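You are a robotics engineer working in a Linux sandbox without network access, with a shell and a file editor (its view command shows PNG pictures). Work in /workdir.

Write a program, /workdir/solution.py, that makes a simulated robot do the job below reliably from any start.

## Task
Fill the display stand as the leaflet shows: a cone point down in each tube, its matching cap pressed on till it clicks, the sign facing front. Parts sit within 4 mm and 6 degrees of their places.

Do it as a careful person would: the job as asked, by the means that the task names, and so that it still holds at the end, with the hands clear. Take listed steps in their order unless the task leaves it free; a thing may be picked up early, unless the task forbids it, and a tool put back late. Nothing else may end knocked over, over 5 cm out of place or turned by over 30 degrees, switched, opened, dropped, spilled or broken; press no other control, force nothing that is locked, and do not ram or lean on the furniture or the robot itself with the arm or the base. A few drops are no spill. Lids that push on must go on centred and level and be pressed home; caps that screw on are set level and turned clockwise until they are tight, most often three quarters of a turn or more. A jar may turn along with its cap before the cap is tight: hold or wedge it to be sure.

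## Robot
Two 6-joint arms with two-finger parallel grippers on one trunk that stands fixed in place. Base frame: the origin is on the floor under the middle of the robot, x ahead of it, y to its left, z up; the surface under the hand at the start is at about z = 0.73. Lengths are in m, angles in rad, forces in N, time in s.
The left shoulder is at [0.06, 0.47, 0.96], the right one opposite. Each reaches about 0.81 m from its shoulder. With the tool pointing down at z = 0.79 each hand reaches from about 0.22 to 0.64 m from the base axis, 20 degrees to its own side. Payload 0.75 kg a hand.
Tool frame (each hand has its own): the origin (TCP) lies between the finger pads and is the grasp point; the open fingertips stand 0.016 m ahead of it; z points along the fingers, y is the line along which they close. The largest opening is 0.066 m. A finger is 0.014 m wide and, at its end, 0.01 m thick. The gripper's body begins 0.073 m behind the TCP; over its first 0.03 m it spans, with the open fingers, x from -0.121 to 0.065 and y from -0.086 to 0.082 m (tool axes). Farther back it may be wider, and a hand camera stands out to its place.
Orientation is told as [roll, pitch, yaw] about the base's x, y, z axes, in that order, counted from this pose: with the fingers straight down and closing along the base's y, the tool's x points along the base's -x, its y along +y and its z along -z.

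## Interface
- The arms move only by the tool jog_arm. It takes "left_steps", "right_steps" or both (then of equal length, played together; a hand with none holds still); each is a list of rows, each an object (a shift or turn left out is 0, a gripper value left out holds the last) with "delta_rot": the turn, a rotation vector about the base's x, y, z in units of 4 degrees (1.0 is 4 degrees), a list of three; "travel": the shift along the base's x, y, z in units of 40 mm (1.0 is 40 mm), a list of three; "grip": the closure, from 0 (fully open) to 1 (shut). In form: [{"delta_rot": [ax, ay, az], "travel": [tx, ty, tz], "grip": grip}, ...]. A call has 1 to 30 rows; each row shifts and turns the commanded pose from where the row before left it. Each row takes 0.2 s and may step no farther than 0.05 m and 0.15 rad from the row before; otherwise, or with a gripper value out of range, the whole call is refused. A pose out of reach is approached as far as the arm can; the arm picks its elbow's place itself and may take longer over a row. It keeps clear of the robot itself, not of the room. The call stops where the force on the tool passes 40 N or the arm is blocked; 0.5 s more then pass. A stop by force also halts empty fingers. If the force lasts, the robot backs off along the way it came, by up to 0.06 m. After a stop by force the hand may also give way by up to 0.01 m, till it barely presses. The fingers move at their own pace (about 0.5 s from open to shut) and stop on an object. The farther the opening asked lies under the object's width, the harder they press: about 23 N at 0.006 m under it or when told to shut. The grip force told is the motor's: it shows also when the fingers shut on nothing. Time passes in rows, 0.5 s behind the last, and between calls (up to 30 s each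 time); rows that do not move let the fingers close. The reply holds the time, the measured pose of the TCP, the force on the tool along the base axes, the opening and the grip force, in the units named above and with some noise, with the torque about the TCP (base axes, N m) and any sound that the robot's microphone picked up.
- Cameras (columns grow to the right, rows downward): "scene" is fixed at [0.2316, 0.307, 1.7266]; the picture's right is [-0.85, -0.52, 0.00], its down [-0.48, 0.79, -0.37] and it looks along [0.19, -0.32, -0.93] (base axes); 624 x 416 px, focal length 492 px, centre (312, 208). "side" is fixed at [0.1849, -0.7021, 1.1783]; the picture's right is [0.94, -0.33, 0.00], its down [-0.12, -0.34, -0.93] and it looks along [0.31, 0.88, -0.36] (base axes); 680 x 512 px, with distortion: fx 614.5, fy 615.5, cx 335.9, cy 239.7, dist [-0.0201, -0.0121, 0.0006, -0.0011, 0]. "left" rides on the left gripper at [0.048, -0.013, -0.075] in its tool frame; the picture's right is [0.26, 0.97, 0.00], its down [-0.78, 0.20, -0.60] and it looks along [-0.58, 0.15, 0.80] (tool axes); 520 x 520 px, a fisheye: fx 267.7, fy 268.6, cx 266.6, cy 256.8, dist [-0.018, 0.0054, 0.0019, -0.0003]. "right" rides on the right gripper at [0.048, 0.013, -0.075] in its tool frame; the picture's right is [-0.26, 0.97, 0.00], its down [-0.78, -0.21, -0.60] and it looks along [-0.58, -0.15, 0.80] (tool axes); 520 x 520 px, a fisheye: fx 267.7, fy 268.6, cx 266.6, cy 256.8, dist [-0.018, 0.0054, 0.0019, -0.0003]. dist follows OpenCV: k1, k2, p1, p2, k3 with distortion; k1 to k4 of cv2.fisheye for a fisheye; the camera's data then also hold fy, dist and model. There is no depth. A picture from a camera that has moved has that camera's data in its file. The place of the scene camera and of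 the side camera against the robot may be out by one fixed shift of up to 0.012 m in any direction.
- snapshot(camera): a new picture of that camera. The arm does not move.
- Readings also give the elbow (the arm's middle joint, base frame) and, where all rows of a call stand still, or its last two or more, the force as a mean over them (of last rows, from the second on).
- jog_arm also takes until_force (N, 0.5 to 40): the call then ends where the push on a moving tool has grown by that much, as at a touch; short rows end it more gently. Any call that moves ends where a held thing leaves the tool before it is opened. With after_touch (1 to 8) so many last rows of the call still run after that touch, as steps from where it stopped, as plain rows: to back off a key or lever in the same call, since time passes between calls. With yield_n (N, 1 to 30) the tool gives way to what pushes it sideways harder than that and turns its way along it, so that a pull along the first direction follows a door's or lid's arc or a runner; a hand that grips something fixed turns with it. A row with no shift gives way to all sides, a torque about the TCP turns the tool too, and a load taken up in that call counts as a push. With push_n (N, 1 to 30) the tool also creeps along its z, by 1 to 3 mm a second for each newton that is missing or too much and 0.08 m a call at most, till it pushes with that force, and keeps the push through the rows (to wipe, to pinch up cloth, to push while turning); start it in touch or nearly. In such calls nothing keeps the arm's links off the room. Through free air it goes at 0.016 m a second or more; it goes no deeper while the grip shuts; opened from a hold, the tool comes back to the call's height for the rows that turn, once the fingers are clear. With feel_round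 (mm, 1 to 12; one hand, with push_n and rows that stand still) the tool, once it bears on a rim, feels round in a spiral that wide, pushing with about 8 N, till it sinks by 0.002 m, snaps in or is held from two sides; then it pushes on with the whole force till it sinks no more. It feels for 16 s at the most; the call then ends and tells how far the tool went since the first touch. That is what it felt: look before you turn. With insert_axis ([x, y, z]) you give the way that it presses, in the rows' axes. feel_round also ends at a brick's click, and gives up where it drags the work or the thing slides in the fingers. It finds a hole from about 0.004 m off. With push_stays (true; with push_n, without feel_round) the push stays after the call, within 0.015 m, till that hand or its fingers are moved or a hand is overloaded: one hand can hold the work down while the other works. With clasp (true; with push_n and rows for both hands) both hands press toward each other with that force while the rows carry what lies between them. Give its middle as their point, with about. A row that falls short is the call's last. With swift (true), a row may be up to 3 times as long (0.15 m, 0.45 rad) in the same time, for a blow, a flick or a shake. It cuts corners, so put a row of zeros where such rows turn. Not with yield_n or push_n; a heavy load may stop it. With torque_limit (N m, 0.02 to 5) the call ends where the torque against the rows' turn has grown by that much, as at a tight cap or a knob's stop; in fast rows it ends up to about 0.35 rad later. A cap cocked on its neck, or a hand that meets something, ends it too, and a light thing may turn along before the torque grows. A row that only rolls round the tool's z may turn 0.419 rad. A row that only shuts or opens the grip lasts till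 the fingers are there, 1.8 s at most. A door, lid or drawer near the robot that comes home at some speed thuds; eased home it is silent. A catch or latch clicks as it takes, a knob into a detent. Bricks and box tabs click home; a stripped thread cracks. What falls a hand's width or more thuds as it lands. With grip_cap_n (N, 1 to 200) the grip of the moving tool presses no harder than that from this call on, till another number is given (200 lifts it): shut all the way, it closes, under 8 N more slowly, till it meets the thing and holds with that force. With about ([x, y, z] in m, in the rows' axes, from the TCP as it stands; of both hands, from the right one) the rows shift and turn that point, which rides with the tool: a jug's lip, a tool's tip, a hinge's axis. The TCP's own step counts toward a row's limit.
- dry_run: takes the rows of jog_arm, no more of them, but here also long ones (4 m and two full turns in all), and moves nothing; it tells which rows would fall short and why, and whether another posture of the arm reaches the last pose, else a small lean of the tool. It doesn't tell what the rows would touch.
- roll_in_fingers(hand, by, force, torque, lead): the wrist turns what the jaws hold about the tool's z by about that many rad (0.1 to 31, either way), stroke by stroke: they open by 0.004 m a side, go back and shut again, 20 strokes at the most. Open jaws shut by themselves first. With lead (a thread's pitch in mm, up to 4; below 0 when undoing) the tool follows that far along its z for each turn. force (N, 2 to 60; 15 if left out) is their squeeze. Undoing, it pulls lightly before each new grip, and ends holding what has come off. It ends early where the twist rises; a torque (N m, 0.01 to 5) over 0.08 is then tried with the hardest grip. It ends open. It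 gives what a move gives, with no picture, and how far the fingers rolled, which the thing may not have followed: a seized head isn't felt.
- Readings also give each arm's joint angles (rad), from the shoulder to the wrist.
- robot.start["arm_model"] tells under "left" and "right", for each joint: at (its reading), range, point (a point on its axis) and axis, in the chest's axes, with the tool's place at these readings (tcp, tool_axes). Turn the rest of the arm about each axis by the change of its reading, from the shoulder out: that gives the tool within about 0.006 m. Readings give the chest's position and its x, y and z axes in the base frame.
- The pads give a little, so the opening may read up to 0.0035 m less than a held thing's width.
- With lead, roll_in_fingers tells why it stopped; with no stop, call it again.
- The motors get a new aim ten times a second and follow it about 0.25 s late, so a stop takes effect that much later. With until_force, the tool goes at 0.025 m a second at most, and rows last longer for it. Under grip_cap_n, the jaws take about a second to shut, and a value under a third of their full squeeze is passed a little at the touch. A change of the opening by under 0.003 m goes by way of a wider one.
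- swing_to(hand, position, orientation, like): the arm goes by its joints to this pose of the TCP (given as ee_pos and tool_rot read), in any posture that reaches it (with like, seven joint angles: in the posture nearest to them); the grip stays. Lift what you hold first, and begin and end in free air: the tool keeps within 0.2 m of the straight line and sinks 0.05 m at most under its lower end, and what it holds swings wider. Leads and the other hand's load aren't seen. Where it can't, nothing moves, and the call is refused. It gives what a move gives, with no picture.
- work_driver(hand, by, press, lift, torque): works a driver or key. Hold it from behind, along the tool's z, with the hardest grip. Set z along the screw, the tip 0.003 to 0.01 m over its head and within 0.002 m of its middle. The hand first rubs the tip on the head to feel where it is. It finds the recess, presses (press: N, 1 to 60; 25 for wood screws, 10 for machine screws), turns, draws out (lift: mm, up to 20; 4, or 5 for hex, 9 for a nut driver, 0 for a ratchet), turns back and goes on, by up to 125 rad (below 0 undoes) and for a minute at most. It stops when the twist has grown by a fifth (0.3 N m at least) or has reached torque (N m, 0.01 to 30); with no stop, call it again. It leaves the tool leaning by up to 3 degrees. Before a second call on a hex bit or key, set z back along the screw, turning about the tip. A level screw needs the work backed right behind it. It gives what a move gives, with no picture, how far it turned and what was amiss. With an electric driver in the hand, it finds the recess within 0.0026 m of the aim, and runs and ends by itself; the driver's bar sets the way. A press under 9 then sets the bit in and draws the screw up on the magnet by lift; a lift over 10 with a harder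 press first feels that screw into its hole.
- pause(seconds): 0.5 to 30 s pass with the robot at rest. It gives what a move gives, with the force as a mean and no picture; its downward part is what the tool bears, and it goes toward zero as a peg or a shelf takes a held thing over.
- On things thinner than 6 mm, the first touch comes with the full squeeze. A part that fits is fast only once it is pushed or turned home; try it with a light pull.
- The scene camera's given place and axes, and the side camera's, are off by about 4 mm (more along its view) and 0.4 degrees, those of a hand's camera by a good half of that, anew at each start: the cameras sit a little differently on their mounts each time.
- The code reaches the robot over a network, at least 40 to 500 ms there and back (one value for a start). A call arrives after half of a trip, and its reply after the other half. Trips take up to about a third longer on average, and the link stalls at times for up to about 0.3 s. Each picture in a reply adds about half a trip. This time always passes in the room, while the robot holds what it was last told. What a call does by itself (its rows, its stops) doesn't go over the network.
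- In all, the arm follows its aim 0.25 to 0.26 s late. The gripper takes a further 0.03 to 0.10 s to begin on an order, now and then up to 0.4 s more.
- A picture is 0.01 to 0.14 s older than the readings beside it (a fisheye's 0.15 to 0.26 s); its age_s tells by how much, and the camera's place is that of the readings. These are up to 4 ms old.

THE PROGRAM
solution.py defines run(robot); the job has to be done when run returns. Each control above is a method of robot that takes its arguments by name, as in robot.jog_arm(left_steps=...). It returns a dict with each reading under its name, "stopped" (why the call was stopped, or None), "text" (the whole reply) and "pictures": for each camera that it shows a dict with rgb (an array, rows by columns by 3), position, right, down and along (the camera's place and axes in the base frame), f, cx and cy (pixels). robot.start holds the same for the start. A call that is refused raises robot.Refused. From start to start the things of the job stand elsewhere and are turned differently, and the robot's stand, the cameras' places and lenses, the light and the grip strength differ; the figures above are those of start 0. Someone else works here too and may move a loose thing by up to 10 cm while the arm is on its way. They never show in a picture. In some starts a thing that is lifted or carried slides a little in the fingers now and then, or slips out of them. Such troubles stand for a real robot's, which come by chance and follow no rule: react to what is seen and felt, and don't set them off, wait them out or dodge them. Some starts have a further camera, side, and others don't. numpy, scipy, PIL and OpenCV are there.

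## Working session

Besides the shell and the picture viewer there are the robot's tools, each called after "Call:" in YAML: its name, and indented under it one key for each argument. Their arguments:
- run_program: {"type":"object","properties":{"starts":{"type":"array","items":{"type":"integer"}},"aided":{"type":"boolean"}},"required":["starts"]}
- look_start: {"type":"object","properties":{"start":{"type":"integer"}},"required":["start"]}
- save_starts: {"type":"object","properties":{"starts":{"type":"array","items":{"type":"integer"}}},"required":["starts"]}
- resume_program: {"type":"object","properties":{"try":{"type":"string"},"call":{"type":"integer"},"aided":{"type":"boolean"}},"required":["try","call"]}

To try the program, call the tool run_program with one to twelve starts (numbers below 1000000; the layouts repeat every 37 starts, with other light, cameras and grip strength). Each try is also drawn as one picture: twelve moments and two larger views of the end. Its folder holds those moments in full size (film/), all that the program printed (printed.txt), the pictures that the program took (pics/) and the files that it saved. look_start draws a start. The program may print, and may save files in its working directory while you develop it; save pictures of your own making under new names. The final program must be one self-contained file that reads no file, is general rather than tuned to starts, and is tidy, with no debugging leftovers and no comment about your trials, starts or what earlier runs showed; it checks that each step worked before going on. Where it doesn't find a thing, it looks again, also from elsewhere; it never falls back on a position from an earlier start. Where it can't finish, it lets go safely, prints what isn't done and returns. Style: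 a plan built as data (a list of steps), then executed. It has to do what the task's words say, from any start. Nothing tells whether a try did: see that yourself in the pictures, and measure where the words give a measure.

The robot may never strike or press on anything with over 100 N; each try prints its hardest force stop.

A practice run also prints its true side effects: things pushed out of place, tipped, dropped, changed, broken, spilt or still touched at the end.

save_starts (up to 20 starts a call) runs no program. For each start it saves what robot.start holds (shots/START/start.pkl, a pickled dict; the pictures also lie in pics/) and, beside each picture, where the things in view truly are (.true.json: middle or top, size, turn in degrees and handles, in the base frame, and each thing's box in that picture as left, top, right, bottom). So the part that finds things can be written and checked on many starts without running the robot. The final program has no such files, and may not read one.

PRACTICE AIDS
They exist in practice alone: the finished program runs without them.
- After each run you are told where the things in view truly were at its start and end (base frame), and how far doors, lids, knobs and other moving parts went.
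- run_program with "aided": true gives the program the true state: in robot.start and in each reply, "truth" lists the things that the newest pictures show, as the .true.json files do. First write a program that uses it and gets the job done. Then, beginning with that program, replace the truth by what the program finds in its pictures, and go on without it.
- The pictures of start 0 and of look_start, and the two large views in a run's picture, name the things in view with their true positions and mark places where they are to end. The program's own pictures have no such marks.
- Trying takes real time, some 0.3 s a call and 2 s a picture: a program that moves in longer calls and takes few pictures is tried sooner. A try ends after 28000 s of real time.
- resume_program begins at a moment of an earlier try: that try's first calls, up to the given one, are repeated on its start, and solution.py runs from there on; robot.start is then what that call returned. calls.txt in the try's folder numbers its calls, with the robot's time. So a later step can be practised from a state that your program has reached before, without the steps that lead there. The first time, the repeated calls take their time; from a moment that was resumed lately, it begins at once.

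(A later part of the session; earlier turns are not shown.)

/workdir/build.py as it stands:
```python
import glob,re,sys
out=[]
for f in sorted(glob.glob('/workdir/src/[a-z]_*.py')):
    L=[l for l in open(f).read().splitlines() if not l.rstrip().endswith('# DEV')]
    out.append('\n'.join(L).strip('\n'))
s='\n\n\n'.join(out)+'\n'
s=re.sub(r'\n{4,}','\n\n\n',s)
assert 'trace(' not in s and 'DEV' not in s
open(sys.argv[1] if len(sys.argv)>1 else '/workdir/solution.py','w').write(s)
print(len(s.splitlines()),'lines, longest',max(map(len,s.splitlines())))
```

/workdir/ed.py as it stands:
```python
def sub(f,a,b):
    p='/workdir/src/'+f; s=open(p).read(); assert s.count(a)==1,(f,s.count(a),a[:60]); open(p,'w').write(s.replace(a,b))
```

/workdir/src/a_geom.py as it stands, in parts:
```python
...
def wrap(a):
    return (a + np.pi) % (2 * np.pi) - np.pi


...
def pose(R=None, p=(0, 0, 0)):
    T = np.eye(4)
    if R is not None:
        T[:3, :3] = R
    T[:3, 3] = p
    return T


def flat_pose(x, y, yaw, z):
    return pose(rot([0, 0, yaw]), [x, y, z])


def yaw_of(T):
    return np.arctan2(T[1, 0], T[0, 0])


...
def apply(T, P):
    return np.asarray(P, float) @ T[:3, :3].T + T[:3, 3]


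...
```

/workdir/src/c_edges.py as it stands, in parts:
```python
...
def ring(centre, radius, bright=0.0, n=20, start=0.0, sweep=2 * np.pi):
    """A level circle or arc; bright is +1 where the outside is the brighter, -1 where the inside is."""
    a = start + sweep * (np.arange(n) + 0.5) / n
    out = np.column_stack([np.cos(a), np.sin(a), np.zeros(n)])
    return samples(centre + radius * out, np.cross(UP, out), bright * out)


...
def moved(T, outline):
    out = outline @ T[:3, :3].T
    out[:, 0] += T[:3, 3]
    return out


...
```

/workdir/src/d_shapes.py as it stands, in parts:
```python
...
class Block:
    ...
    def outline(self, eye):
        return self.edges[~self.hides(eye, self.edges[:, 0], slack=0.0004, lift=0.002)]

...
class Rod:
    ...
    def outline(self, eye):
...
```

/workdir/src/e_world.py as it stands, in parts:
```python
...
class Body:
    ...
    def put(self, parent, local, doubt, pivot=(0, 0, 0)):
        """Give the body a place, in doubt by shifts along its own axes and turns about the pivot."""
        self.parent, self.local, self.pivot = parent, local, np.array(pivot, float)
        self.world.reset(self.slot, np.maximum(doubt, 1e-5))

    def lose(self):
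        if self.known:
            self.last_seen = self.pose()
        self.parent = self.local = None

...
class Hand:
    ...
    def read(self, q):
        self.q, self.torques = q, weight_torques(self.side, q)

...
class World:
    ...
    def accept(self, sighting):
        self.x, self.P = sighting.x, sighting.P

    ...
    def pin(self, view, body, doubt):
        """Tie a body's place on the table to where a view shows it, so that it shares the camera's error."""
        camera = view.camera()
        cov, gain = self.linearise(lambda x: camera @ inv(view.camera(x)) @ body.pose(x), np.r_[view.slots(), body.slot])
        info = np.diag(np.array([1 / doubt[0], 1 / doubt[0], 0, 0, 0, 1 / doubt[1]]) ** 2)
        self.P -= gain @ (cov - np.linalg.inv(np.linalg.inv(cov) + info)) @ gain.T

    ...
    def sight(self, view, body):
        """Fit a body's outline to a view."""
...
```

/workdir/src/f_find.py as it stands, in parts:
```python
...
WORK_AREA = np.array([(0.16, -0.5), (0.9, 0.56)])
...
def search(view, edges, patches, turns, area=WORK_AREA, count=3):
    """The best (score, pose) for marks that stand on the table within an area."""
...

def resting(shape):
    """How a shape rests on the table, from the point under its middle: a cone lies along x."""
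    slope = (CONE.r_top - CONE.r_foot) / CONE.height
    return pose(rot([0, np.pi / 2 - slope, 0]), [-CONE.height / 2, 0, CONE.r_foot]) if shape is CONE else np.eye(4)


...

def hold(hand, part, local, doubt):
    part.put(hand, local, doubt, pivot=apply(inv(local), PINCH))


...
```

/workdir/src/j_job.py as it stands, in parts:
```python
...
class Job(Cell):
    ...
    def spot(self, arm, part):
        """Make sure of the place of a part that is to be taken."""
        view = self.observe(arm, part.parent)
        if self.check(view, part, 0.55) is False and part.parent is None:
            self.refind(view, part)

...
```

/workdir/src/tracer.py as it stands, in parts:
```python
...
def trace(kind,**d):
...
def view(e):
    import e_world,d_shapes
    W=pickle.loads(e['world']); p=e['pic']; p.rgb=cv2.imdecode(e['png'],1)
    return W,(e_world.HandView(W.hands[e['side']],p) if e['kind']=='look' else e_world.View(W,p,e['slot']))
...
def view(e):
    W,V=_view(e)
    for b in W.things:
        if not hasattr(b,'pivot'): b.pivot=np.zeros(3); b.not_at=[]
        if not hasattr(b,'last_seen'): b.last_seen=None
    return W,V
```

```bash
cd /workdir && ls runs/*/trace.pkl | wc -l; ls runs/*/trace.pkl | sed 's/runs.//; s/.trace.pkl//' | tr '\n' ' '; cat > e5.py <<'EOF'
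from ed import sub
s=open('/workdir/src/f_find.py').read()
a=s.index('def resting(shape):'); b=s.index('def hold(hand')
s=s[:a]+'''def stances(shape):
    """The poses in which a shape is sought on the table, each from the point under its middle. A cone may also lie."""
    slope = (CONE.r_top - CONE.r_foot) / CONE.height
    lying = pose(rot([0, np.pi / 2 - slope, 0]), [-CONE.height / 2, 0, CONE.r_foot])
    return [np.eye(4), lying] if shape is CONE else [np.eye(4)]


def marks(body, stance):
    """The edges, patches and turns by which a body in this stance is sought."""
    shape, top = body.shape, body.shape.height * UP
    turns = np.arange(0, 2 * np.pi / shape.symmetry, np.pi / 36)
    if shape is CAP:
        return ring(top, CAP.r_top, n=24), [(body.colour, ring(top, 0.006, n=8)[:, 0])] * 2, [0.0]
    if shape is CONE:
        axis = apply(stance, np.linspace(0.1 * top, 0.95 * top, 12))
        edges = moved(stance, CONE.outline(apply(inv(stance), UP)))
        return edges, [(body.colour, axis)] * 2, turns if stance[2, 2] < 1 else [0.0]
    return shape.top_edges, shape.patches, turns


def around(point, radius):
    return np.clip(point[:2] + [[-radius], [radius]], *WORK_AREA)


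def find(view, body, area=WORK_AREA, shunned=()):
    """Seek a lost body in a view and put it where its outline fits best; of like turns, in the one nearest to its last."""
    world, shape, last_seen = view.world, body.shape, body.last_seen
    yaw = 0.0 if last_seen is None else yaw_of(last_seen)

    def attempt(T, stance):
        turn = yaw + wrap(shape.symmetry * (yaw_of(T) - yaw)) / shape.symmetry
        is_round = isinstance(shape, Rod) and stance[2, 2] == 1
        doubt = np.array([[0.05, 0.05, 0], [0, 0, 0 if is_round else 0.3]]) @ np.abs(stance[:3, :3]).round()
        body.put(None, flat_pose(*T[:2, 3], turn, TABLE) @ stance, doubt.ravel(), pivot=inv(stance)[:3, 3])
        world.pin(view, body, (0.004, 0.05))
        return world.sight(view, body)

    rated = []
    for score, T, stance in [(*found, stance) for stance in stances(shape) for found in search(view, *marks(body, stance), area)]:
        if any(np.linalg.norm(T[:2, 3] - spot[:2]) < 0.02 for spot in shunned):
            continue
        state = world.x.copy(), world.P.copy()
        sighting = attempt(T, stance)
        fits = len(sighting.hits) >= 15 and sighting.contour_share > (0.7 if view.is_fixed else 0.6)
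        rated.append((score * sighting.contour_share * fits, T, stance))
        trace("find", name=body.name, score=score, share=sighting.contour_share, n=len(sighting.hits), T=T @ stance)  # DEV
        world.x, world.P = state
    body.lose()
    body.last_seen = last_seen
    rating, *best = max(rated, key=first, default=[0])
    if rating > {CAP: 0.45, CONE: 0.4}.get(shape, 0.24):
        world.accept(attempt(*best))
    return body.known


'''+s[b:]
open('/workdir/src/f_find.py','w').write(s)
EOF
python e5.py && python build.py && python -c "import solution" && cp solution.py cand1.py
```

```text
45
008_start29 008_start7 009_start29 009_start7 010_start7 011_start29 012_start38 012_start42 012_start45 012_start47 012_start50 012_start51 012_start55 012_start59 012_start60 012_start61 012_start71 012_start72 013_start16 015_start7 016_start10 016_start2 016_start21 016_start24 017_start10 017_start15 017_start2 017_start21 017_start24 018_start0 018_start10 018_start13 018_start14 018_start15 018_start21 020_start132 021_start152 022_start152 022_start171 023_start100 023_start101 023_start102 023_start103 024_start100 025_start105 2303 lines, longest 130
```

```bash
cd /workdir && grep -n "def flanks" -A14 src/c_edges.py && cat > t81.py <<'EOF'
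from exp import *
from j_job import *
import f_find,tracer,builtins,pickle
TR={'023_start100':{'white':(.233,.01,0),'brown':(.341,-.032,0)},'023_start101':{'white':(.324,-.215,1),'brown':(.331,-.006,1)},'023_start102':{'white':(.291,-.014,0)},'023_start103':{'brown':(.335,-.044,0)},
 '025_start105':{'brown':(.585,-.116,1)}}
def job(run):
    L=[e for e in tracer.read('runs/'+run) if e['kind'] in('look','room')]
    i=[k for k,e in enumerate(L) if e['kind']=='room' and k>5][0]; out=[]
    for e in L[i:i+10]:
        for col in TR[run]:
            W,V=tracer.view(e); got=[]
            builtins.trace=lambda kind,**d: got.append(d) if kind=='find' else None
            bs=[b for b in W.things if b.name=='cone' and (not b.known or b.parent is None)]
            if not bs: continue
            b=bs[0]; b.lose(); b.colour=col
            ok=find(V,b,W.table+[[-.08],[.08]]); t=TR[run][col]
            tru=[round(float(d['score']*d['share']),2) for d in got if np.linalg.norm(apply(d['T'],CONE.height/2*UP)[:2]-t[:2])<.025 and round(d['T'][2,2])==t[2]]
            out.append(f"{run} {e['n']} {col} "+(f"stand {b.pose()[2,2]:.0f} err {np.linalg.norm((b.foot+b.top)[:2]/2-t[:2])*1000:.0f}" if ok else '-')+f" true {tru} best {max([d['score']*d['share'] for d in got],default=0):.2f}")
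    return sorted(out,key=lambda s:s.split()[2])
if __name__=='__main__':
    from multiprocessing import Pool
    print('\n'.join(sum(Pool(2).map(job,['023_start101','025_start105','023_start100']),[])))
EOF
time python t81.py
```

```text
27:def flanks(eye, foot, top, r_foot, r_top, bright=0.0, step=0.004):
28-    """The two contour lines of a round rod, as seen from the eye."""
29-    foot, top = np.asarray(foot, float), np.asarray(top, float)
30-    axis = unit(top - foot)
31-    across = (eye - foot) - axis * ((eye - foot) @ axis)
32-    radius_at_eye = r_foot + (r_top - r_foot) * ((eye - foot) @ axis) / np.linalg.norm(top - foot)
33-    cosine = radius_at_eye / max(np.linalg.norm(across), 1e-9)
34-    if abs(cosine) > 0.9:
35-        return np.zeros((0, 3, 3))
36-    outs = [cosine * unit(across) + s * np.sqrt(1 - cosine ** 2) * np.cross(axis, unit(across)) for s in (1, -1)]
37-    return np.concatenate([line(foot + r_foot * o, top + r_top * o, bright * o, step) for o in outs])
38-
39-
40-def box_edges(low, high, step=0.004, floor=True):
41-    """The top, upright and (with floor) bottom edges of a box."""
023_start101 26 brown stand 1 err 4 true [0.55] best 0.55
023_start101 27 brown - true [0.3] best 0.30
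023_start101 28 brown stand 1 err 5 true [0.58] best 0.58
023_start101 29 brown stand 1 err 7 true [0.6] best 0.60
023_start101 30 brown - true [] best 0.26
023_start101 31 brown stand 1 err 6 true [0.42] best 0.42
023_start101 32 brown - true [] best 0.22
023_start101 33 brown - true [] best 0.23
023_start101 34 brown - true [] best 0.11
023_start101 35 brown stand 1 err 6 true [0.53] best 0.53
023_start101 26 white - true [] best 0.26
023_start101 27 white - true [] best 0.30
023_start101 28 white - true [] best 0.17
023_start101 29 white - true [] best 0.27
023_start101 30 white - true [] best 0.17
023_start101 31 white - true [] best 0.30
023_start101 32 white - true [] best 0.17
023_start101 33 white - true [] best 0.17
023_start101 34 white - true [] best 0.29
023_start101 35 white - true [] best 0.13
025_start105 26 brown stand 1 err 2 true [0.65] best 0.65
025_start105 28 brown stand 1 err 2 true [0.65] best 0.65
025_start105 30 brown stand 1 err 2 true [0.63] best 0.63
025_start105 31 brown - true [] best 0.25
025_start105 32 brown stand 1 err 3 true [0.6] best 0.60
025_start105 34 brown stand 1 err 2 true [0.62] best 0.62
025_start105 35 brown - true [] best 0.07
023_start100 25 brown stand 0 err 3 true [0.54] best 0.54
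023_start100 26 brown stand 0 err 12 true [0.5] best 0.50
023_start100 27 brown stand 0 err 1 true [0.54] best 0.54
023_start100 28 brown stand 0 err 2 true [0.59] best 0.59
023_start100 29 brown - true [] best 0.24
023_start100 30 brown stand 0 err 1 true [0.45] best 0.45
023_start100 31 brown - true [] best 0.12
023_start100 32 brown - true [] best 0.19
023_start100 33 brown - true [] best 0.00
023_start100 34 brown stand 0 err 2 true [0.64] best 0.64
023_start100 25 white stand 0 err 1 true [0.75] best 0.75
023_start100 26 white stand 0 err 9 true [0.55, 0.46] best 0.55
023_start100 27 white stand 0 err 1 true [0.62] best 0.62
023_start100 28 white stand 0 err 0 true [0.71] best 0.71
023_start100 29 white stand 0 err 1 true [0.54, 0.23] best 0.54
023_start100 30 white stand 0 err 1 true [0.43, 0.39] best 0.43
023_start100 31 white - true [] best 0.18
023_start100 32 white - true [0.3, 0.13] best 0.30
023_start100 33 white - true [] best 0.13
023_start100 34 white stand 0 err 3 true [0.65] best 0.65
real	0m47.862s
user	1m21.937s
sys	0m2.647s
```

Call:
run_program:
  starts: [200,201,202,203,204,205,206,207,208,209,210,211]

```text
start 200: the program ran to its end; ended at 796 s after 398 calls; force stops 0; side effects: none; picture: runs/026_start200/film.png
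truly, at the start (base frame, m): display stand middle [0.461, 0.043, 0.758], turned 163.0 degrees; clear tube middle [0.59, 0.34, 0.795], turned -103.0 degrees; brown cone middle [0.592, -0.103, 0.792], turned -82.0 degrees; clear tube middle [0.58, 0.295, 0.795], turned -103.0 degrees; white cone middle [0.503, -0.116, 0.792], turned -82.0 degrees; clear tube middle [0.57, 0.25, 0.795], turned -103.0 degrees; pink cone middle [0.547, -0.109, 0.792], turned -82.0 degrees; clear tube middle [0.635, 0.33, 0.795], turned -103.0 degrees; brown cone middle [0.597, -0.141, 0.792], turned -82.0 degrees; clear tube middle [0.625, 0.285, 0.795], turned -103.0 degrees; white cone middle [0.508, -0.153, 0.792], turned -82.0 degrees; clear tube middle [0.615, 0.24, 0.795], turned -103.0 degrees; pink cone middle [0.553, -0.147, 0.792], turned -82.0 degrees; sign middle [0.382, -0.182, 0.757], turned -55.0 degrees; brown cap middle [0.39, 0.165, 0.738], turned -88.0 degrees; white cap middle [0.468, 0.366, 0.738], turned -76.0 degrees
truly, at the end (base frame, m): display stand middle [0.461, 0.043, 0.758], turned 163.0 degrees; clear tube middle [0.509, 0.041, 0.797], turned -89.0 degrees; brown cone middle [0.51, 0.039, 0.797], turned -15.0 degrees; clear tube middle [0.465, 0.055, 0.797], turned -90.0 degrees; white cone middle [0.448, 0.009, 0.817], turned -92.0 degrees; clear tube middle [0.42, 0.068, 0.797], turned -122.0 degrees; pink cone middle [0.406, 0.022, 0.816], turned -86.0 degrees; clear tube middle [0.494, -0.004, 0.816], turned -113.0 degrees; brown cone middle [0.493, -0.004, 0.816], turned -88.0 degrees; clear tube middle [0.451, 0.009, 0.816], turned -100.0 degrees; white cone middle [0.464, 0.056, 0.796], turned -89.0 degrees; clear tube middle [0.406,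 0.022, 0.816], turned -137.0 degrees; pink cone middle [0.421, 0.067, 0.796], turned -90.0 degrees; sign middle [0.474, 0.09, 0.757], turned 163.0 degrees; brown cap middle [0.494, -0.004, 0.873], turned -152.0 degrees; white cap middle [0.465, 0.055, 0.853], turned -128.0 degrees
done

start 201: the program ran to its end; ended at 755 s after 355 calls; force stops 0; side effects: none; picture: runs/026_start201/film.png
truly, at the start (base frame, m): display stand middle [0.323, 0.041, 0.758], turned -30.0 degrees; clear tube middle [0.482, 0.336, 0.795], turned -104.0 degrees; brown cone middle [0.409, -0.098, 0.792], turned -80.0 degrees; clear tube middle [0.471, 0.291, 0.795], turned -104.0 degrees; white cone middle [0.321, -0.113, 0.792], turned -80.0 degrees; clear tube middle [0.46, 0.246, 0.795], turned -104.0 degrees; pink cone middle [0.365, -0.106, 0.792], turned -80.0 degrees; clear tube middle [0.527, 0.325, 0.795], turned -104.0 degrees; brown cone middle [0.416, -0.136, 0.792], turned -80.0 degrees; clear tube middle [0.516, 0.28, 0.795], turned -104.0 degrees; white cone middle [0.327, -0.151, 0.792], turned -80.0 degrees; clear tube middle [0.505, 0.235, 0.795], turned -104.0 degrees; pink cone middle [0.371, -0.143, 0.792], turned -80.0 degrees; sign middle [0.452, -0.284, 0.757], turned -118.0 degrees; brown cap middle [0.324, 0.17, 0.738], turned -109.0 degrees; white cap middle [0.381, 0.347, 0.738], turned -102.0 degrees
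truly, at the end (base frame, m): display stand middle [0.323, 0.041, 0.758], turned -30.0 degrees; clear tube middle [0.357, 0.007, 0.797], turned -101.0 degrees; brown cone middle [0.302, 0.095, 0.816], turned -68.0 degrees; clear tube middle [0.317, 0.03, 0.797], turned -102.0 degrees; white cone middle [0.34, 0.07, 0.816], turned -101.0 degrees; clear tube middle [0.277, 0.053, 0.797], turned -138.0 degrees; pink cone middle [0.381, 0.047, 0.816], turned -52.0 degrees; clear tube middle [0.381, 0.048, 0.816], turned -101.0 degrees; brown cone middle [0.276, 0.053, 0.797], turned -68.0 degrees; clear tube middle [0.341, 0.071, 0.816], turned -101.0 degrees; white cone middle [0.316, 0.03, 0.796], turned -69.0 degrees; clear tube middle [0.301, 0.094, 0.816], turned -127.0 degrees; pink cone middle [0.357, 0.007, 0.796], turned -77.0 degrees; sign middle [0.3, -0.002, 0.757], turned -30.0 degrees; brown cap middle [0.301, 0.094, 0.873], turned -19.0 degrees; white cap middle [0.317, 0.03, 0.853], turned -144.0 degrees
done

start 202: the program ran to its end; ended at 769 s after 358 calls; force stops 0; side effects: none; picture: runs/026_start202/film.png
truly, at the start (base frame, m): display stand middle [0.406, 0.082, 0.758], turned 13.0 degrees; clear tube middle [0.559, 0.324, 0.795], turned -92.0 degrees; brown cone middle [0.516, -0.084, 0.792], turned -94.0 degrees; clear tube middle [0.558, 0.278, 0.795], turned -92.0 degrees; white cone middle [0.426, -0.079, 0.792], turned -94.0 degrees; clear tube middle [0.556, 0.233, 0.795], turned -92.0 degrees; pink cone middle [0.471, -0.081, 0.792], turned -94.0 degrees; clear tube middle [0.605, 0.323, 0.795], turned -92.0 degrees; brown cone middle [0.513, -0.122, 0.792], turned -94.0 degrees; clear tube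 middle [0.604, 0.277, 0.795], turned -92.0 degrees; white cone middle [0.424, -0.116, 0.792], turned -94.0 degrees; clear tube middle [0.602, 0.231, 0.795], turned -92.0 degrees; pink cone middle [0.469, -0.119, 0.792], turned -94.0 degrees; sign middle [0.418, -0.251, 0.757], turned -84.0 degrees; brown cap middle [0.349, 0.192, 0.738], turned -74.0 degrees; white cap middle [0.417, 0.359, 0.738], turned -88.0 degrees
truly, at the end (base frame, m): display stand middle [0.406, 0.082, 0.758], turned 13.0 degrees; clear tube middle [0.454, 0.081, 0.797], turned -94.0 degrees; brown cone middle [0.351, 0.105, 0.817], turned -60.0 degrees; clear tube middle [0.409, 0.07, 0.797], turned -82.0 degrees; white cone middle [0.409, 0.071, 0.796], turned -118.0 degrees; clear tube middle [0.364, 0.06, 0.797], turned -107.0 degrees; pink cone middle [0.442, 0.126, 0.816], turned -48.0 degrees; clear tube middle [0.443, 0.127, 0.816], turned -83.0 degrees; brown cone middle [0.362, 0.06, 0.796], turned -75.0 degrees; clear tube middle [0.398, 0.117, 0.816], turned -95.0 degrees; white cone middle [0.397, 0.117, 0.817], turned 13.0 degrees; clear tube middle [0.352, 0.106, 0.816], turned -119.0 degrees; pink cone middle [0.453, 0.082, 0.797], turned -121.0 degrees; sign middle [0.416, 0.034, 0.757], turned 13.0 degrees; brown cap middle [0.352, 0.106, 0.873], turned 0.0 degrees; white cap middle [0.409, 0.07, 0.853], turned -111.0 degrees
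done

start 203: the program ran to its end; ended at 726 s after 353 calls; force stops 0; side effects: none; picture: runs/026_start203/film.png
truly, at the start (base frame, m): display stand middle [0.29, 0.029, 0.758], turned -10.0 degrees; clear tube middle [0.447, 0.264, 0.795], turned -73.0 degrees; brown cone middle [0.512, -0.125, 0.792], turned -103.0 degrees; clear tube middle [0.46, 0.22, 0.795], turned -73.0 degrees; white cone middle [0.424, -0.105, 0.792], turned -103.0 degrees; clear tube middle [0.474, 0.177, 0.795], turned -73.0 degrees; pink cone middle [0.468, -0.115, 0.792], turned -103.0 degrees; clear tube middle [0.491, 0.278, 0.795], turned -73.0 degrees; brown cone middle [0.504, -0.162, 0.792], turned -103.0 degrees; clear tube middle [0.504, 0.234, 0.795], turned -73.0 degrees; white cone middle [0.416, -0.142, 0.792], turned -103.0 degrees; clear tube middle [0.518, 0.19, 0.795], turned -73.0 degrees; pink cone middle [0.46, -0.152, 0.792], turned -103.0 degrees; sign middle [0.268, -0.288, 0.757], turned -93.0 degrees; brown cap middle [0.207, 0.167, 0.738], turned -103.0 degrees; white cap middle [0.209, 0.261, 0.738], turned -108.0 degrees
truly, at the end (base frame, m): display stand middle [0.29, 0.029, 0.758], turned -10.0 degrees; clear tube middle [0.333, 0.009, 0.797], turned -105.0 degrees; brown cone middle [0.251, 0.075, 0.816], turned -70.0 degrees; clear tube middle [0.242, 0.025, 0.797], turned -105.0 degrees; white cone middle [0.294, 0.065, 0.817], turned -95.0 degrees; clear tube middle [0.295, 0.064, 0.816], turned -105.0 degrees; pink cone middle [0.34, 0.057, 0.817], turned -104.0 degrees; clear tube middle [0.288, 0.017, 0.797], turned -106.0 degrees; brown cone middle [0.242, 0.023, 0.797], turned -75.0 degrees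; clear tube middle [0.341, 0.056, 0.816], turned -106.0 degrees; white cone middle [0.287, 0.017, 0.797], turned -81.0 degrees; clear tube middle [0.25, 0.073, 0.816], turned -96.0 degrees; pink cone middle [0.332, 0.011, 0.797], turned -71.0 degrees; sign middle [0.268, -0.288, 0.757], turned -93.0 degrees; brown cap middle [0.25, 0.073, 0.873], turned 18.0 degrees; white cap middle [0.295, 0.064, 0.873], turned 14.0 degrees
stand the sign in its slot: no sign can be brought to its place
stand the sign in its slot: no sign can be brought to its place
stand the sign in its slot: no sign can be brought to its place
stand the sign in its slot: no sign can be brought to its place
stand the sign in its slot: no sign can be brought to its place
not done: stand the sign in its slot

start 204: the program ran to its end; ended at 742 s after 372 calls; force stops 0; side effects: none; picture: runs/026_start204/film.png
truly, at the start (base frame, m): display stand middle [0.474, 0.05, 0.758], turned 23.0 degrees; clear tube middle [0.598, 0.323, 0.795], turned -121.0 degrees; brown cone middle [0.576, -0.117, 0.792], turned -88.0 degrees; clear tube middle [0.574, 0.283, 0.795], turned -121.0 degrees; white cone middle [0.486, -0.12, 0.792], turned -88.0 degrees; clear tube middle [0.55, 0.244, 0.795], turned -121.0 degrees; pink cone middle [0.531, -0.119, 0.792], turned -88.0 degrees; clear tube middle [0.637, 0.299, 0.795], turned -121.0 degrees; brown cone middle [0.577, -0.155, 0.792], turned -88.0 degrees; clear tube middle [0.613, 0.26, 0.795], turned -121.0 degrees; white cone middle [0.488, -0.158, 0.792], turned -88.0 degrees; clear tube middle [0.59, 0.22, 0.795], turned -121.0 degrees; pink cone middle [0.533, -0.157, 0.792], turned -88.0 degrees; sign middle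 [0.545, -0.3, 0.757], turned -108.0 degrees; brown cap middle [0.348, 0.213, 0.738], turned 114.0 degrees; white cap middle [0.402, 0.204, 0.738], turned -102.0 degrees
truly, at the end (base frame, m): display stand middle [0.474, 0.051, 0.758], turned 23.0 degrees; clear tube middle [0.436, 0.022, 0.797], turned -156.0 degrees; brown cone middle [0.415, 0.066, 0.817], turned -90.0 degrees; clear tube middle [0.479, 0.039, 0.797], turned 177.0 degrees; white cone middle [0.477, 0.039, 0.797], turned -132.0 degrees; clear tube middle [0.521, 0.058, 0.797], turned -156.0 degrees; pink cone middle [0.501, 0.101, 0.816], turned -25.0 degrees; clear tube middle [0.418, 0.066, 0.816], turned -157.0 degrees; brown cone middle [0.438, 0.023, 0.797], turned -109.0 degrees; clear tube middle [0.46, 0.084, 0.816], turned 179.0 degrees; white cone middle [0.459, 0.084, 0.816], turned -131.0 degrees; clear tube middle [0.502, 0.102, 0.816], turned -171.0 degrees; pink cone middle [0.519, 0.057, 0.797], turned -131.0 degrees; sign middle [0.491, 0.005, 0.757], turned 23.0 degrees; brown cap middle [0.418, 0.066, 0.873], turned 137.0 degrees; white cap middle [0.479, 0.039, 0.853], turned -55.0 degrees
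done

start 205: the program ran to its end; ended at 792 s after 387 calls; force stops 0; side effects: none; picture: runs/026_start205/film.png
truly, at the start (base frame, m): display stand middle [0.458, 0.089, 0.758], turned 42.0 degrees; clear tube middle [0.555, 0.355, 0.795], turned -111.0 degrees; brown cone middle [0.555, -0.072, 0.792], turned -95.0 degrees; clear tube middle [0.538, 0.312, 0.795], turned -111.0 degrees; white cone middle [0.466, -0.064, 0.792], turned -95.0 degrees; clear tube middle [0.521, 0.269, 0.795], turned -111.0 degrees; pink cone middle [0.511, -0.068, 0.792], turned -95.0 degrees; clear tube middle [0.598, 0.338, 0.795], turned -111.0 degrees; brown cone middle [0.552, -0.11, 0.792], turned -95.0 degrees; clear tube middle [0.581, 0.295, 0.795], turned -111.0 degrees; white cone middle [0.462, -0.102, 0.792], turned -95.0 degrees; clear tube middle [0.564, 0.252, 0.795], turned -111.0 degrees; pink cone middle [0.507, -0.106, 0.792], turned -95.0 degrees; sign middle [0.57, -0.222, 0.757], turned -126.0 degrees; brown cap middle [0.376, 0.25, 0.738], turned -118.0 degrees; white cap middle [0.318, 0.288, 0.738], turned -98.0 degrees
truly, at the end (base frame, m): display stand middle [0.458, 0.089, 0.758], turned 42.0 degrees; clear tube middle [0.432, 0.05, 0.797], turned -139.0 degrees; brown cone middle [0.399, 0.087, 0.817], turned -79.0 degrees; clear tube middle [0.466, 0.081, 0.797], turned -174.0 degrees; white cone middle [0.467, 0.082, 0.797], turned -151.0 degrees; clear tube middle [0.501, 0.111, 0.797], turned -174.0 degrees; pink cone middle [0.468, 0.149, 0.817], turned -21.0 degrees; clear tube middle [0.4, 0.086, 0.816], turned -139.0 degrees; brown cone middle [0.43, 0.051, 0.797], turned -90.0 degrees; clear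 tube middle [0.435, 0.116, 0.816], turned -174.0 degrees; white cone middle [0.432, 0.116, 0.817], turned -166.0 degrees; clear tube middle [0.468, 0.147, 0.816], turned -175.0 degrees; pink cone middle [0.5, 0.111, 0.796], turned -125.0 degrees; sign middle [0.491, 0.054, 0.757], turned 42.0 degrees; brown cap middle [0.432, 0.05, 0.853], turned -136.0 degrees; white cap middle [0.466, 0.081, 0.853], turned -67.0 degrees
done

start 206: the program ran to its end; ended at 798 s after 392 calls; force stops 0; side effects: none; picture: runs/026_start206/film.png
truly, at the start (base frame, m): display stand middle [0.504, 0.029, 0.758], turned 89.0 degrees; clear tube middle [0.564, 0.294, 0.795], turned -104.0 degrees; brown cone middle [0.411, -0.151, 0.792], turned -111.0 degrees; clear tube middle [0.553, 0.249, 0.795], turned -104.0 degrees; white cone middle [0.327, -0.119, 0.792], turned -111.0 degrees; clear tube middle [0.542, 0.205, 0.795], turned -104.0 degrees; pink cone middle [0.369, -0.135, 0.792], turned -111.0 degrees; clear tube middle [0.609, 0.283, 0.795], turned -104.0 degrees; brown cone middle [0.397, -0.187, 0.792], turned -111.0 degrees; clear tube middle [0.598, 0.238, 0.795], turned -104.0 degrees; white cone middle [0.313, -0.154, 0.792], turned -111.0 degrees; clear tube middle [0.587, 0.194, 0.795], turned -104.0 degrees; pink cone middle [0.355, -0.17, 0.792], turned -111.0 degrees; sign middle [0.523, -0.241, 0.757], turned -108.0 degrees; brown cap middle [0.327, 0.173, 0.738], turned -128.0 degrees; white cap middle [0.467, 0.229, 0.738], turned -98.0 degrees
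truly, at the end (base frame, m): display stand middle [0.504, 0.03, 0.758], turned 89.0 degrees; clear tube middle [0.47, 0.076, 0.816], turned -140.0 degrees; brown cone middle [0.465, -0.014, 0.817], turned -130.0 degrees; clear tube middle [0.517, 0.076, 0.797], turned -174.0 degrees; white cone middle [0.517, 0.031, 0.797], turned -91.0 degrees; clear tube middle [0.515, -0.017, 0.797], turned -164.0 degrees; pink cone middle [0.517, 0.075, 0.796], turned -80.0 degrees; clear tube middle [0.468, 0.031, 0.816], turned -140.0 degrees; brown cone middle [0.515, -0.016, 0.796], turned -153.0 degrees; clear tube middle [0.467, -0.015, 0.816], turned -164.0 degrees; white cone middle [0.466, 0.032, 0.817], turned -80.0 degrees; clear tube middle [0.516, 0.029, 0.797], turned -151.0 degrees; pink cone middle [0.467, 0.078, 0.817], turned -170.0 degrees; sign middle [0.552, 0.028, 0.757], turned 89.0 degrees; brown cap middle [0.467, -0.015, 0.873], turned 165.0 degrees; white cap middle [0.516, 0.029, 0.853], turned -165.0 degrees
done

start 207: the program ran to its end; ended at 840 s after 380 calls; force stops 0; side effects: none; picture: runs/026_start207/film.png
truly, at the start (base frame, m): display stand middle [0.308, -0.02, 0.758], turned 102.0 degrees; clear tube middle [0.502, 0.271, 0.795], turned -90.0 degrees; brown cone middle [0.467, -0.149, 0.792], turned -89.0 degrees; clear tube middle [0.502, 0.225, 0.795], turned -90.0 degrees; white cone middle [0.377, -0.15, 0.792], turned -89.0 degrees; clear tube middle [0.503, 0.179, 0.795], turned -90.0 degrees; pink cone middle [0.422, -0.149, 0.792], turned -89.0 degrees; clear tube middle [0.548, 0.271, 0.795], turned -90.0 degrees; brown cone middle [0.467, -0.187, 0.792], turned -89.0 degrees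; clear tube middle [0.548, 0.225, 0.795], turned -90.0 degrees; white cone middle [0.377, -0.188, 0.792], turned -89.0 degrees; clear tube middle [0.549, 0.179, 0.795], turned -90.0 degrees; pink cone middle [0.422, -0.187, 0.792], turned -89.0 degrees; sign middle [0.468, -0.324, 0.757], turned -99.0 degrees; brown cap middle [0.417, 0.152, 0.738], turned -125.0 degrees; white cap middle [0.291, 0.174, 0.738], turned -60.0 degrees
truly, at the end (base frame, m): display stand middle [0.307, -0.02, 0.758], turned 102.0 degrees; clear tube middle [0.329, -0.063, 0.797], turned -113.0 degrees; brown cone middle [0.28, -0.072, 0.817], turned -84.0 degrees; clear tube middle [0.319, -0.018, 0.797], turned -112.0 degrees; white cone middle [0.317, -0.017, 0.797], turned -85.0 degrees; clear tube middle [0.31, 0.027, 0.797], turned -127.0 degrees; pink cone middle [0.262, 0.017, 0.817], turned -66.0 degrees; clear tube middle [0.282, -0.073, 0.816], turned -114.0 degrees; brown cone middle [0.328, -0.061, 0.797], turned -84.0 degrees; clear tube middle [0.272, -0.027, 0.816], turned -112.0 degrees; white cone middle [0.273, -0.027, 0.816], turned -66.0 degrees; clear tube middle [0.263, 0.018, 0.816], turned -127.0 degrees; pink cone middle [0.308, 0.028, 0.797], turned -67.0 degrees; sign middle [0.355, -0.009, 0.757], turned 102.0 degrees; brown cap middle [0.329, -0.063, 0.853], turned -143.0 degrees; white cap middle [0.319, -0.018, 0.853], turned -43.0 degrees
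done

start 208: the program ran to its end; ended at 962 s after 443 calls; force stops 0; side effects: none; picture: runs/026_start208/film.png
truly, at the start (base frame, m): display stand middle [0.558, -0.013, 0.758], turned -87.0 degrees; clear tube middle [0.619, 0.212, 0.795], turned -76.0 degrees; brown cone middle [0.573, -0.152, 0.792], turned -85.0 degrees; clear tube middle [0.63, 0.167, 0.795], turned -76.0 degrees; white cone middle [0.483, -0.16, 0.792], turned -85.0 degrees; clear tube middle [0.642, 0.123, 0.795], turned -76.0 degrees; pink cone middle [0.528, -0.156, 0.792], turned -85.0 degrees; clear tube middle [0.663, 0.223, 0.795], turned -76.0 degrees; brown cone middle [0.576, -0.19, 0.792], turned -85.0 degrees; clear tube middle [0.675, 0.179, 0.795], turned -76.0 degrees; white cone middle [0.486, -0.198, 0.792], turned -85.0 degrees; clear tube middle [0.686, 0.134, 0.795], turned -76.0 degrees; pink cone middle [0.531, -0.194, 0.792], turned -85.0 degrees; sign middle [0.555, -0.302, 0.757], turned -54.0 degrees; brown cap middle [0.504, 0.121, 0.738], turned -122.0 degrees; white cap middle [0.622, 0.308, 0.738], turned -101.0 degrees
truly, at the end (base frame, m): display stand middle [0.558, -0.013, 0.758], turned -87.0 degrees; clear tube middle [0.548, -0.059, 0.797], turned -52.0 degrees; brown cone middle [0.59, 0.036, 0.816], turned -123.0 degrees; clear tube middle [0.546, -0.013, 0.797], turned -71.0 degrees; white cone middle [0.546, -0.012, 0.796], turned -14.0 degrees; clear tube middle [0.594, -0.011, 0.816], turned -51.0 degrees; pink cone middle [0.598, -0.056, 0.817], turned -147.0 degrees; clear tube middle [0.543, 0.032, 0.797], turned -85.0 degrees; brown cone middle [0.544, 0.031, 0.796], turned -117.0 degrees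; clear tube middle [0.596, -0.057, 0.816], turned -161.0 degrees; white cone middle [0.593, -0.011, 0.816], turned 21.0 degrees; clear tube middle [0.591, 0.036, 0.816], turned -122.0 degrees; pink cone middle [0.547, -0.058, 0.796], turned -122.0 degrees; sign middle [0.509, -0.014, 0.757], turned -87.0 degrees; brown cap middle [0.543, 0.032, 0.853], turned -95.0 degrees; white cap middle [0.546, -0.013, 0.853], turned -78.0 degrees
done

start 209: the program ran to its end; ended at 660 s after 358 calls; force stops 0; side effects: none; picture: runs/026_start209/film.png
truly, at the start (base frame, m): display stand middle [0.392, -0.016, 0.758], turned -115.0 degrees; clear tube middle [0.563, 0.161, 0.795], turned -110.0 degrees; brown cone middle [0.429, -0.156, 0.792], turned -87.0 degrees; clear tube middle [0.547, 0.118, 0.795], turned -110.0 degrees; white cone middle [0.339, -0.161, 0.792], turned -87.0 degrees; clear tube middle [0.531, 0.075, 0.795], turned -110.0 degrees; pink cone middle [0.384, -0.158, 0.792], turned -87.0 degrees; clear tube middle [0.606, 0.145, 0.795], turned -110.0 degrees; brown cone middle [0.43, -0.194, 0.792], turned -87.0 degrees; clear tube middle [0.59, 0.102, 0.795], turned -110.0 degrees; white cone middle [0.34, -0.199, 0.792], turned -87.0 degrees; clear tube middle [0.574, 0.059, 0.795], turned -110.0 degrees; pink cone middle [0.385, -0.196, 0.792], turned -87.0 degrees; sign middle [0.575, -0.186, 0.757], turned -86.0 degrees; brown cap middle [0.32, 0.206, 0.738], turned -84.0 degrees; white cap middle [0.338, 0.15, 0.738], turned -118.0 degrees
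truly, at the end (base frame, m): display stand middle [0.392, -0.016, 0.758], turned -115.0 degrees; clear tube middle [0.361, -0.053, 0.797], turned -114.0 degrees; brown cone middle [0.399, 0.032, 0.797], turned -113.0 degrees; clear tube middle [0.381, -0.011, 0.797], turned -103.0 degrees; white cone middle [0.38, -0.009, 0.797], turned -92.0 degrees; clear tube middle [0.401, 0.031, 0.797], turned -140.0 degrees; pink cone middle [0.361, -0.055, 0.797], turned -93.0 degrees; clear tube middle [0.404, -0.072, 0.816], turned -127.0 degrees; brown cone middle [0.443, 0.01, 0.817], turned -42.0 degrees; clear tube middle [0.424, -0.031, 0.816], turned -140.0 degrees; white cone middle [0.425, -0.03, 0.816], turned -91.0 degrees; clear tube middle [0.444, 0.011, 0.816], turned -153.0 degrees; pink cone middle [0.404, -0.072, 0.816], turned -79.0 degrees; sign middle [0.348, 0.005, 0.757], turned -115.0 degrees; brown cap middle [0.444, 0.011, 0.873], turned -20.0 degrees; white cap middle [0.381, -0.011, 0.853], turned -148.0 degrees
done

start 210: the program ran to its end; ended at 671 s after 348 calls; force stops 0; side effects: none; picture: runs/026_start210/film.png
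truly, at the start (base frame, m): display stand middle [0.4, 0.091, 0.758], turned -94.0 degrees; clear tube middle [0.515, 0.241, 0.795], turned -89.0 degrees; brown cone middle [0.544, -0.111, 0.792], turned -82.0 degrees; clear tube middle [0.516, 0.195, 0.795], turned -89.0 degrees; white cone middle [0.454, -0.123, 0.792], turned -82.0 degrees; clear tube middle [0.517, 0.149, 0.795], turned -89.0 degrees; pink cone middle [0.499, -0.117, 0.792], turned -82.0 degrees; clear tube middle [0.561, 0.242, 0.795], turned -89.0 degrees; brown cone middle [0.549, -0.148, 0.792], turned -82.0 degrees; clear tube middle [0.562, 0.196, 0.795], turned -89.0 degrees; white cone middle [0.46, -0.161, 0.792], turned -82.0 degrees; clear tube middle [0.563, 0.15, 0.795], turned -89.0 degrees; pink cone middle [0.504, -0.155, 0.792], turned -82.0 degrees; sign middle [0.481, -0.274, 0.757], turned -68.0 degrees; brown cap middle [0.315, 0.232, 0.738], turned -53.0 degrees; white cap middle [0.531, 0.343, 0.738], turned -82.0 degrees
truly, at the end (base frame, m): display stand middle [0.4, 0.091, 0.758], turned -94.0 degrees; clear tube middle [0.386, 0.046, 0.797], turned -94.0 degrees; brown cone middle [0.44, 0.136, 0.817], turned -106.0 degrees; clear tube middle [0.388, 0.092, 0.797], turned -93.0 degrees; white cone middle [0.435, 0.09, 0.817], turned -105.0 degrees; clear tube middle [0.392, 0.137, 0.797], turned -106.0 degrees; pink cone middle [0.432, 0.042, 0.817], turned -94.0 degrees; clear tube middle [0.433, 0.043, 0.816], turned -94.0 degrees; brown cone middle [0.39, 0.138, 0.797], turned -106.0 degrees; clear tube middle [0.437, 0.089, 0.816], turned -94.0 degrees; white cone middle [0.387, 0.092, 0.796], turned -94.0 degrees; clear tube middle [0.439, 0.134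, 0.816], turned -81.0 degrees; pink cone middle [0.385, 0.048, 0.797], turned -69.0 degrees; sign middle [0.352, 0.096, 0.757], turned -94.0 degrees; brown cap middle [0.392, 0.137, 0.853], turned -75.0 degrees; white cap middle [0.388, 0.092, 0.853], turned -115.0 degrees
done

start 211: the program ran to its end; ended at 716 s after 350 calls; force stops 0; side effects: none; picture: runs/026_start211/film.png
truly, at the start (base frame, m): display stand middle [0.444, 0.018, 0.758], turned -119.0 degrees; clear tube middle [0.483, 0.279, 0.795], turned -94.0 degrees; brown cone middle [0.459, -0.127, 0.792], turned -85.0 degrees; clear tube middle [0.48, 0.233, 0.795], turned -94.0 degrees; white cone middle [0.369, -0.135, 0.792], turned -85.0 degrees; clear tube middle [0.476, 0.187, 0.795], turned -94.0 degrees; pink cone middle [0.414, -0.131, 0.792], turned -85.0 degrees; clear tube middle [0.529, 0.275, 0.795], turned -94.0 degrees; brown cone middle [0.462, -0.165, 0.792], turned -85.0 degrees; clear tube middle [0.526, 0.23, 0.795], turned -94.0 degrees; white cone middle [0.373, -0.173, 0.792], turned -85.0 degrees; clear tube middle [0.522, 0.184, 0.795], turned -94.0 degrees; pink cone middle [0.417, -0.169, 0.792], turned -85.0 degrees; sign middle [0.364, -0.358, 0.757], turned -76.0 degrees; brown cap middle [0.25, 0.085, 0.738], turned -77.0 degrees; white cap middle [0.261, 0.252, 0.738], turned -86.0 degrees
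truly, at the end (base frame, m): display stand middle [0.444, 0.018, 0.758], turned -119.0 degrees; clear tube middle [0.456, 0.064, 0.797], turned -94.0 degrees; brown cone middle [0.496, 0.041, 0.816], turned -133.0 degrees; clear tube middle [0.497, 0.041, 0.816], turned -70.0 degrees; white cone middle [0.431, 0.023, 0.797], turned -124.0 degrees; clear tube middle [0.411, -0.016, 0.797], turned -96.0 degrees; pink cone middle [0.451, -0.039, 0.817], turned -85.0 degrees; clear tube middle [0.453, -0.039, 0.816], turned -95.0 degrees; brown cone middle [0.454, 0.064, 0.796], turned -121.0 degrees; clear tube middle [0.475, 0.0, 0.816], turned -144.0 degrees; white cone middle [0.473, 0.0, 0.817], turned -114.0 degrees; clear tube middle [0.432, 0.024, 0.797], turned -94.0 degrees; pink cone middle [0.41, -0.017, 0.797], turned -84.0 degrees; sign middle [0.401, 0.043, 0.757], turned -119.0 degrees; brown cap middle [0.497, 0.041, 0.873], turned 10.0 degrees; white cap middle [0.475, 0.0, 0.873], turned 12.0 degrees
done
```

View /workdir/runs/026_start203/film.png

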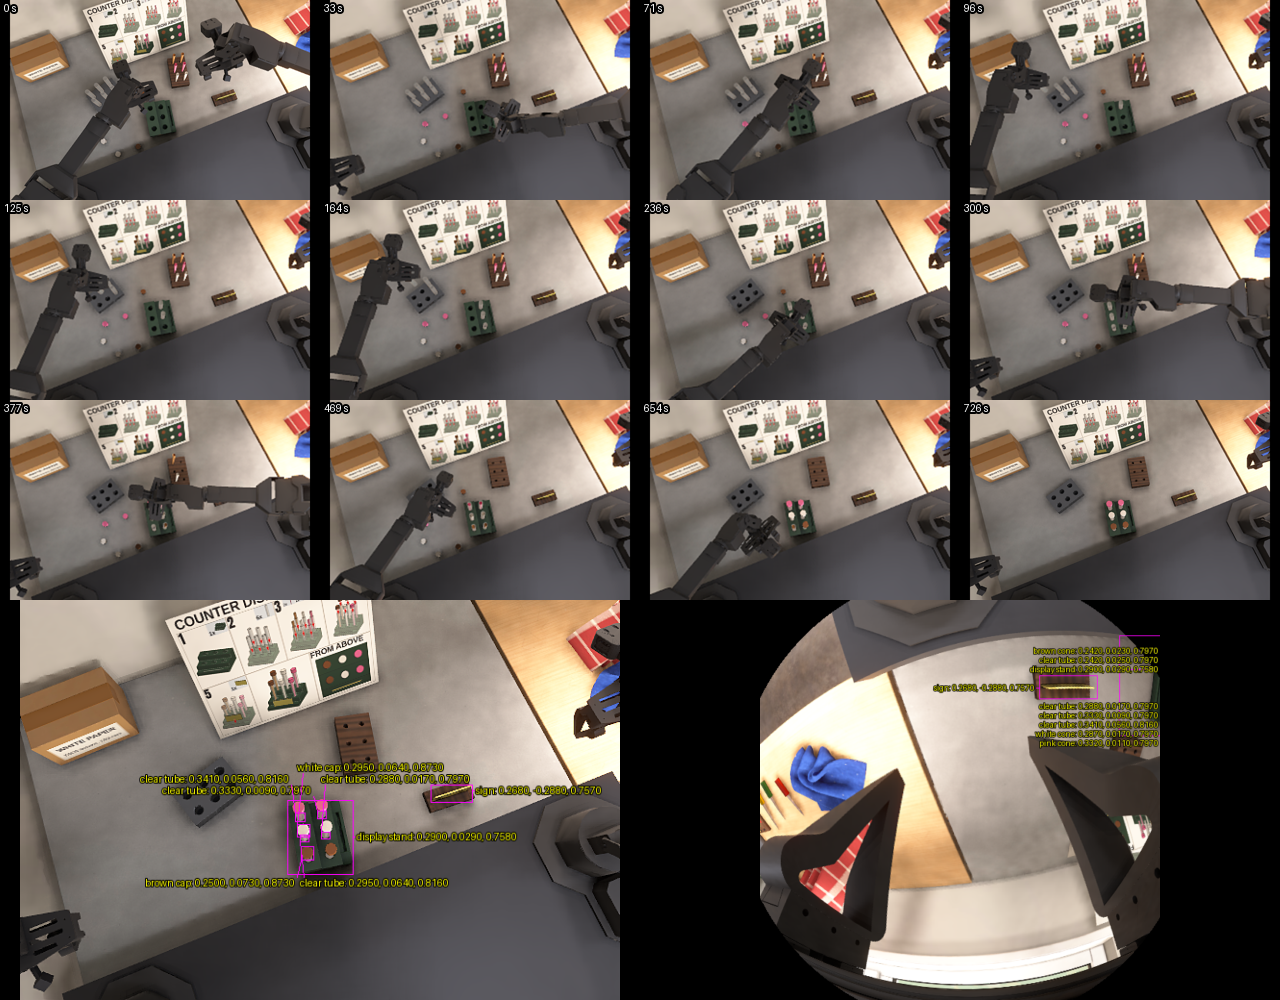

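```bash
cd /workdir && cp solution.py good_026.py && grep -h "fetch sign" runs/*_start{55,129,18,166,92}/log.txt 2>/dev/null; grep -H "fetch sign" runs/02[0-2]*/log.txt | sed 's/runs.//; s/.log.txt//' | awk '{ if ($4>2.0) print }' | cut -c1-170; cat truth.py
```

```text
fetch sign cost 7.84 right tilt 10 at [ 0.  0. 36.] (t722)
020_start118:fetch sign cost 3.11 right tilt 0 at [38.  0. 36.] (t784)
020_start123:fetch sign cost 3.49 right tilt 25 at [38.  0. 36.] (t725)
020_start124:fetch sign cost 5.88 right tilt 15 at [-38.   0.  36.] > left tilt 70 at [38.  0. 36.] (t897)
020_start125:fetch sign cost 6.76 right tilt 0 at [-38.   0.  36.] > left tilt 55 at [38.  0. 36.] > right tilt 40 at [-38.   0.  36.] (t716)
020_start129:fetch sign cost 7.84 right tilt 10 at [ 0.  0. 36.] (t722)
020_start131:fetch sign cost 7.46 right tilt 15 at [-38.   0.  36.] > left tilt 70 at [38.  0. 36.] > right tilt 25 at [-38.   0.  36.] (t777)
020_start145:fetch sign cost 4.29 right tilt 15 at [38.  0. 36.] (t789)
020_start145:fetch sign cost 2.68 right tilt 17 at [38.  0. 36.] (t863)
020_start147:fetch sign cost 7.17 right tilt 15 at [-38.   0.  36.] > left tilt 70 at [38.  0. 36.] > right tilt 25 at [-38.   0.  36.] (t740)
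020_start148:fetch sign cost 5.76 right tilt 35 at [38.  0. 36.] > left tilt 20 at [-38.   0.  36.] (t761)
021_start121:fetch sign cost 3.32 right tilt 0 at [38.  0. 36.] (t804)
021_start132:fetch sign cost 5.19 right tilt 0 at [-38.   0.  36.] > left tilt 55 at [38.  0. 36.] (t756)
021_start149:fetch sign cost 5.81 right tilt 5 at [-38.   0.  36.] > left tilt 50 at [38.  0. 36.] (t685)
021_start150:fetch sign cost 3.62 right tilt 5 at [38.  0. 36.] (t784)
021_start151:fetch sign cost 3.37 right tilt 25 at [38.  0. 36.] (t695)
021_start153:fetch sign cost 5.88 right tilt 5 at [-38.   0.  36.] > left tilt 50 at [38.  0. 36.] (t646)
021_start154:fetch sign cost 3.24 right tilt 25 at [38.  0. 36.] (t642)
021_start156:fetch sign cost 3.55 right tilt 0 at [38.  0. 36.] (t644)
021_start157:fetch sign cost 3.95 right tilt 0 at [38.  0. 36.] (t632)
021_start159:fetch sign cost 5.22 right tilt 50 at [38.  0. 36.] (t794)
022_start132:fetch sign cost 5.19 right tilt 0 at [-38.   0.  36.] > left tilt 55 at [38.  0. 36.] (t702)
022_start159:fetch sign cost 5.22 right tilt 50 at [38.  0. 36.] (t774)
022_start163:fetch sign cost 6.13 right tilt 70 at [38.  0. 36.] > left tilt 0 at [ 0.  0. 36.] (t659)
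022_start164:fetch sign cost 3.49 right tilt 0 at [38.  0. 36.] (t682)
022_start165:fetch sign cost 3.50 right tilt 0 at [-38.   0.  36.] (t716)
022_start167:fetch sign cost 4.15 right tilt 5 at [-38.   0.  36.] (t737)
022_start170:fetch sign cost 3.56 right tilt 25 at [-38.   0.  36.] (t707)
022_start172:fetch sign cost 3.61 right tilt 25 at [38.  0. 36.] (t662)
022_start173:fetch sign cost 3.31 right tilt 25 at [38.  0. 36.] (t825)
import json,glob,numpy as np
def truth(s):
    T=[]
    for f in sorted(glob.glob(f'/workdir/shots/{s}/pics/*.true.json')):
        for t in json.load(open(f))['things']:
            if not any(u['name']==t['name'] and np.allclose(u['centre'],t['centre'],atol=1e-3) for u in T): T.append(t)
    return T
```

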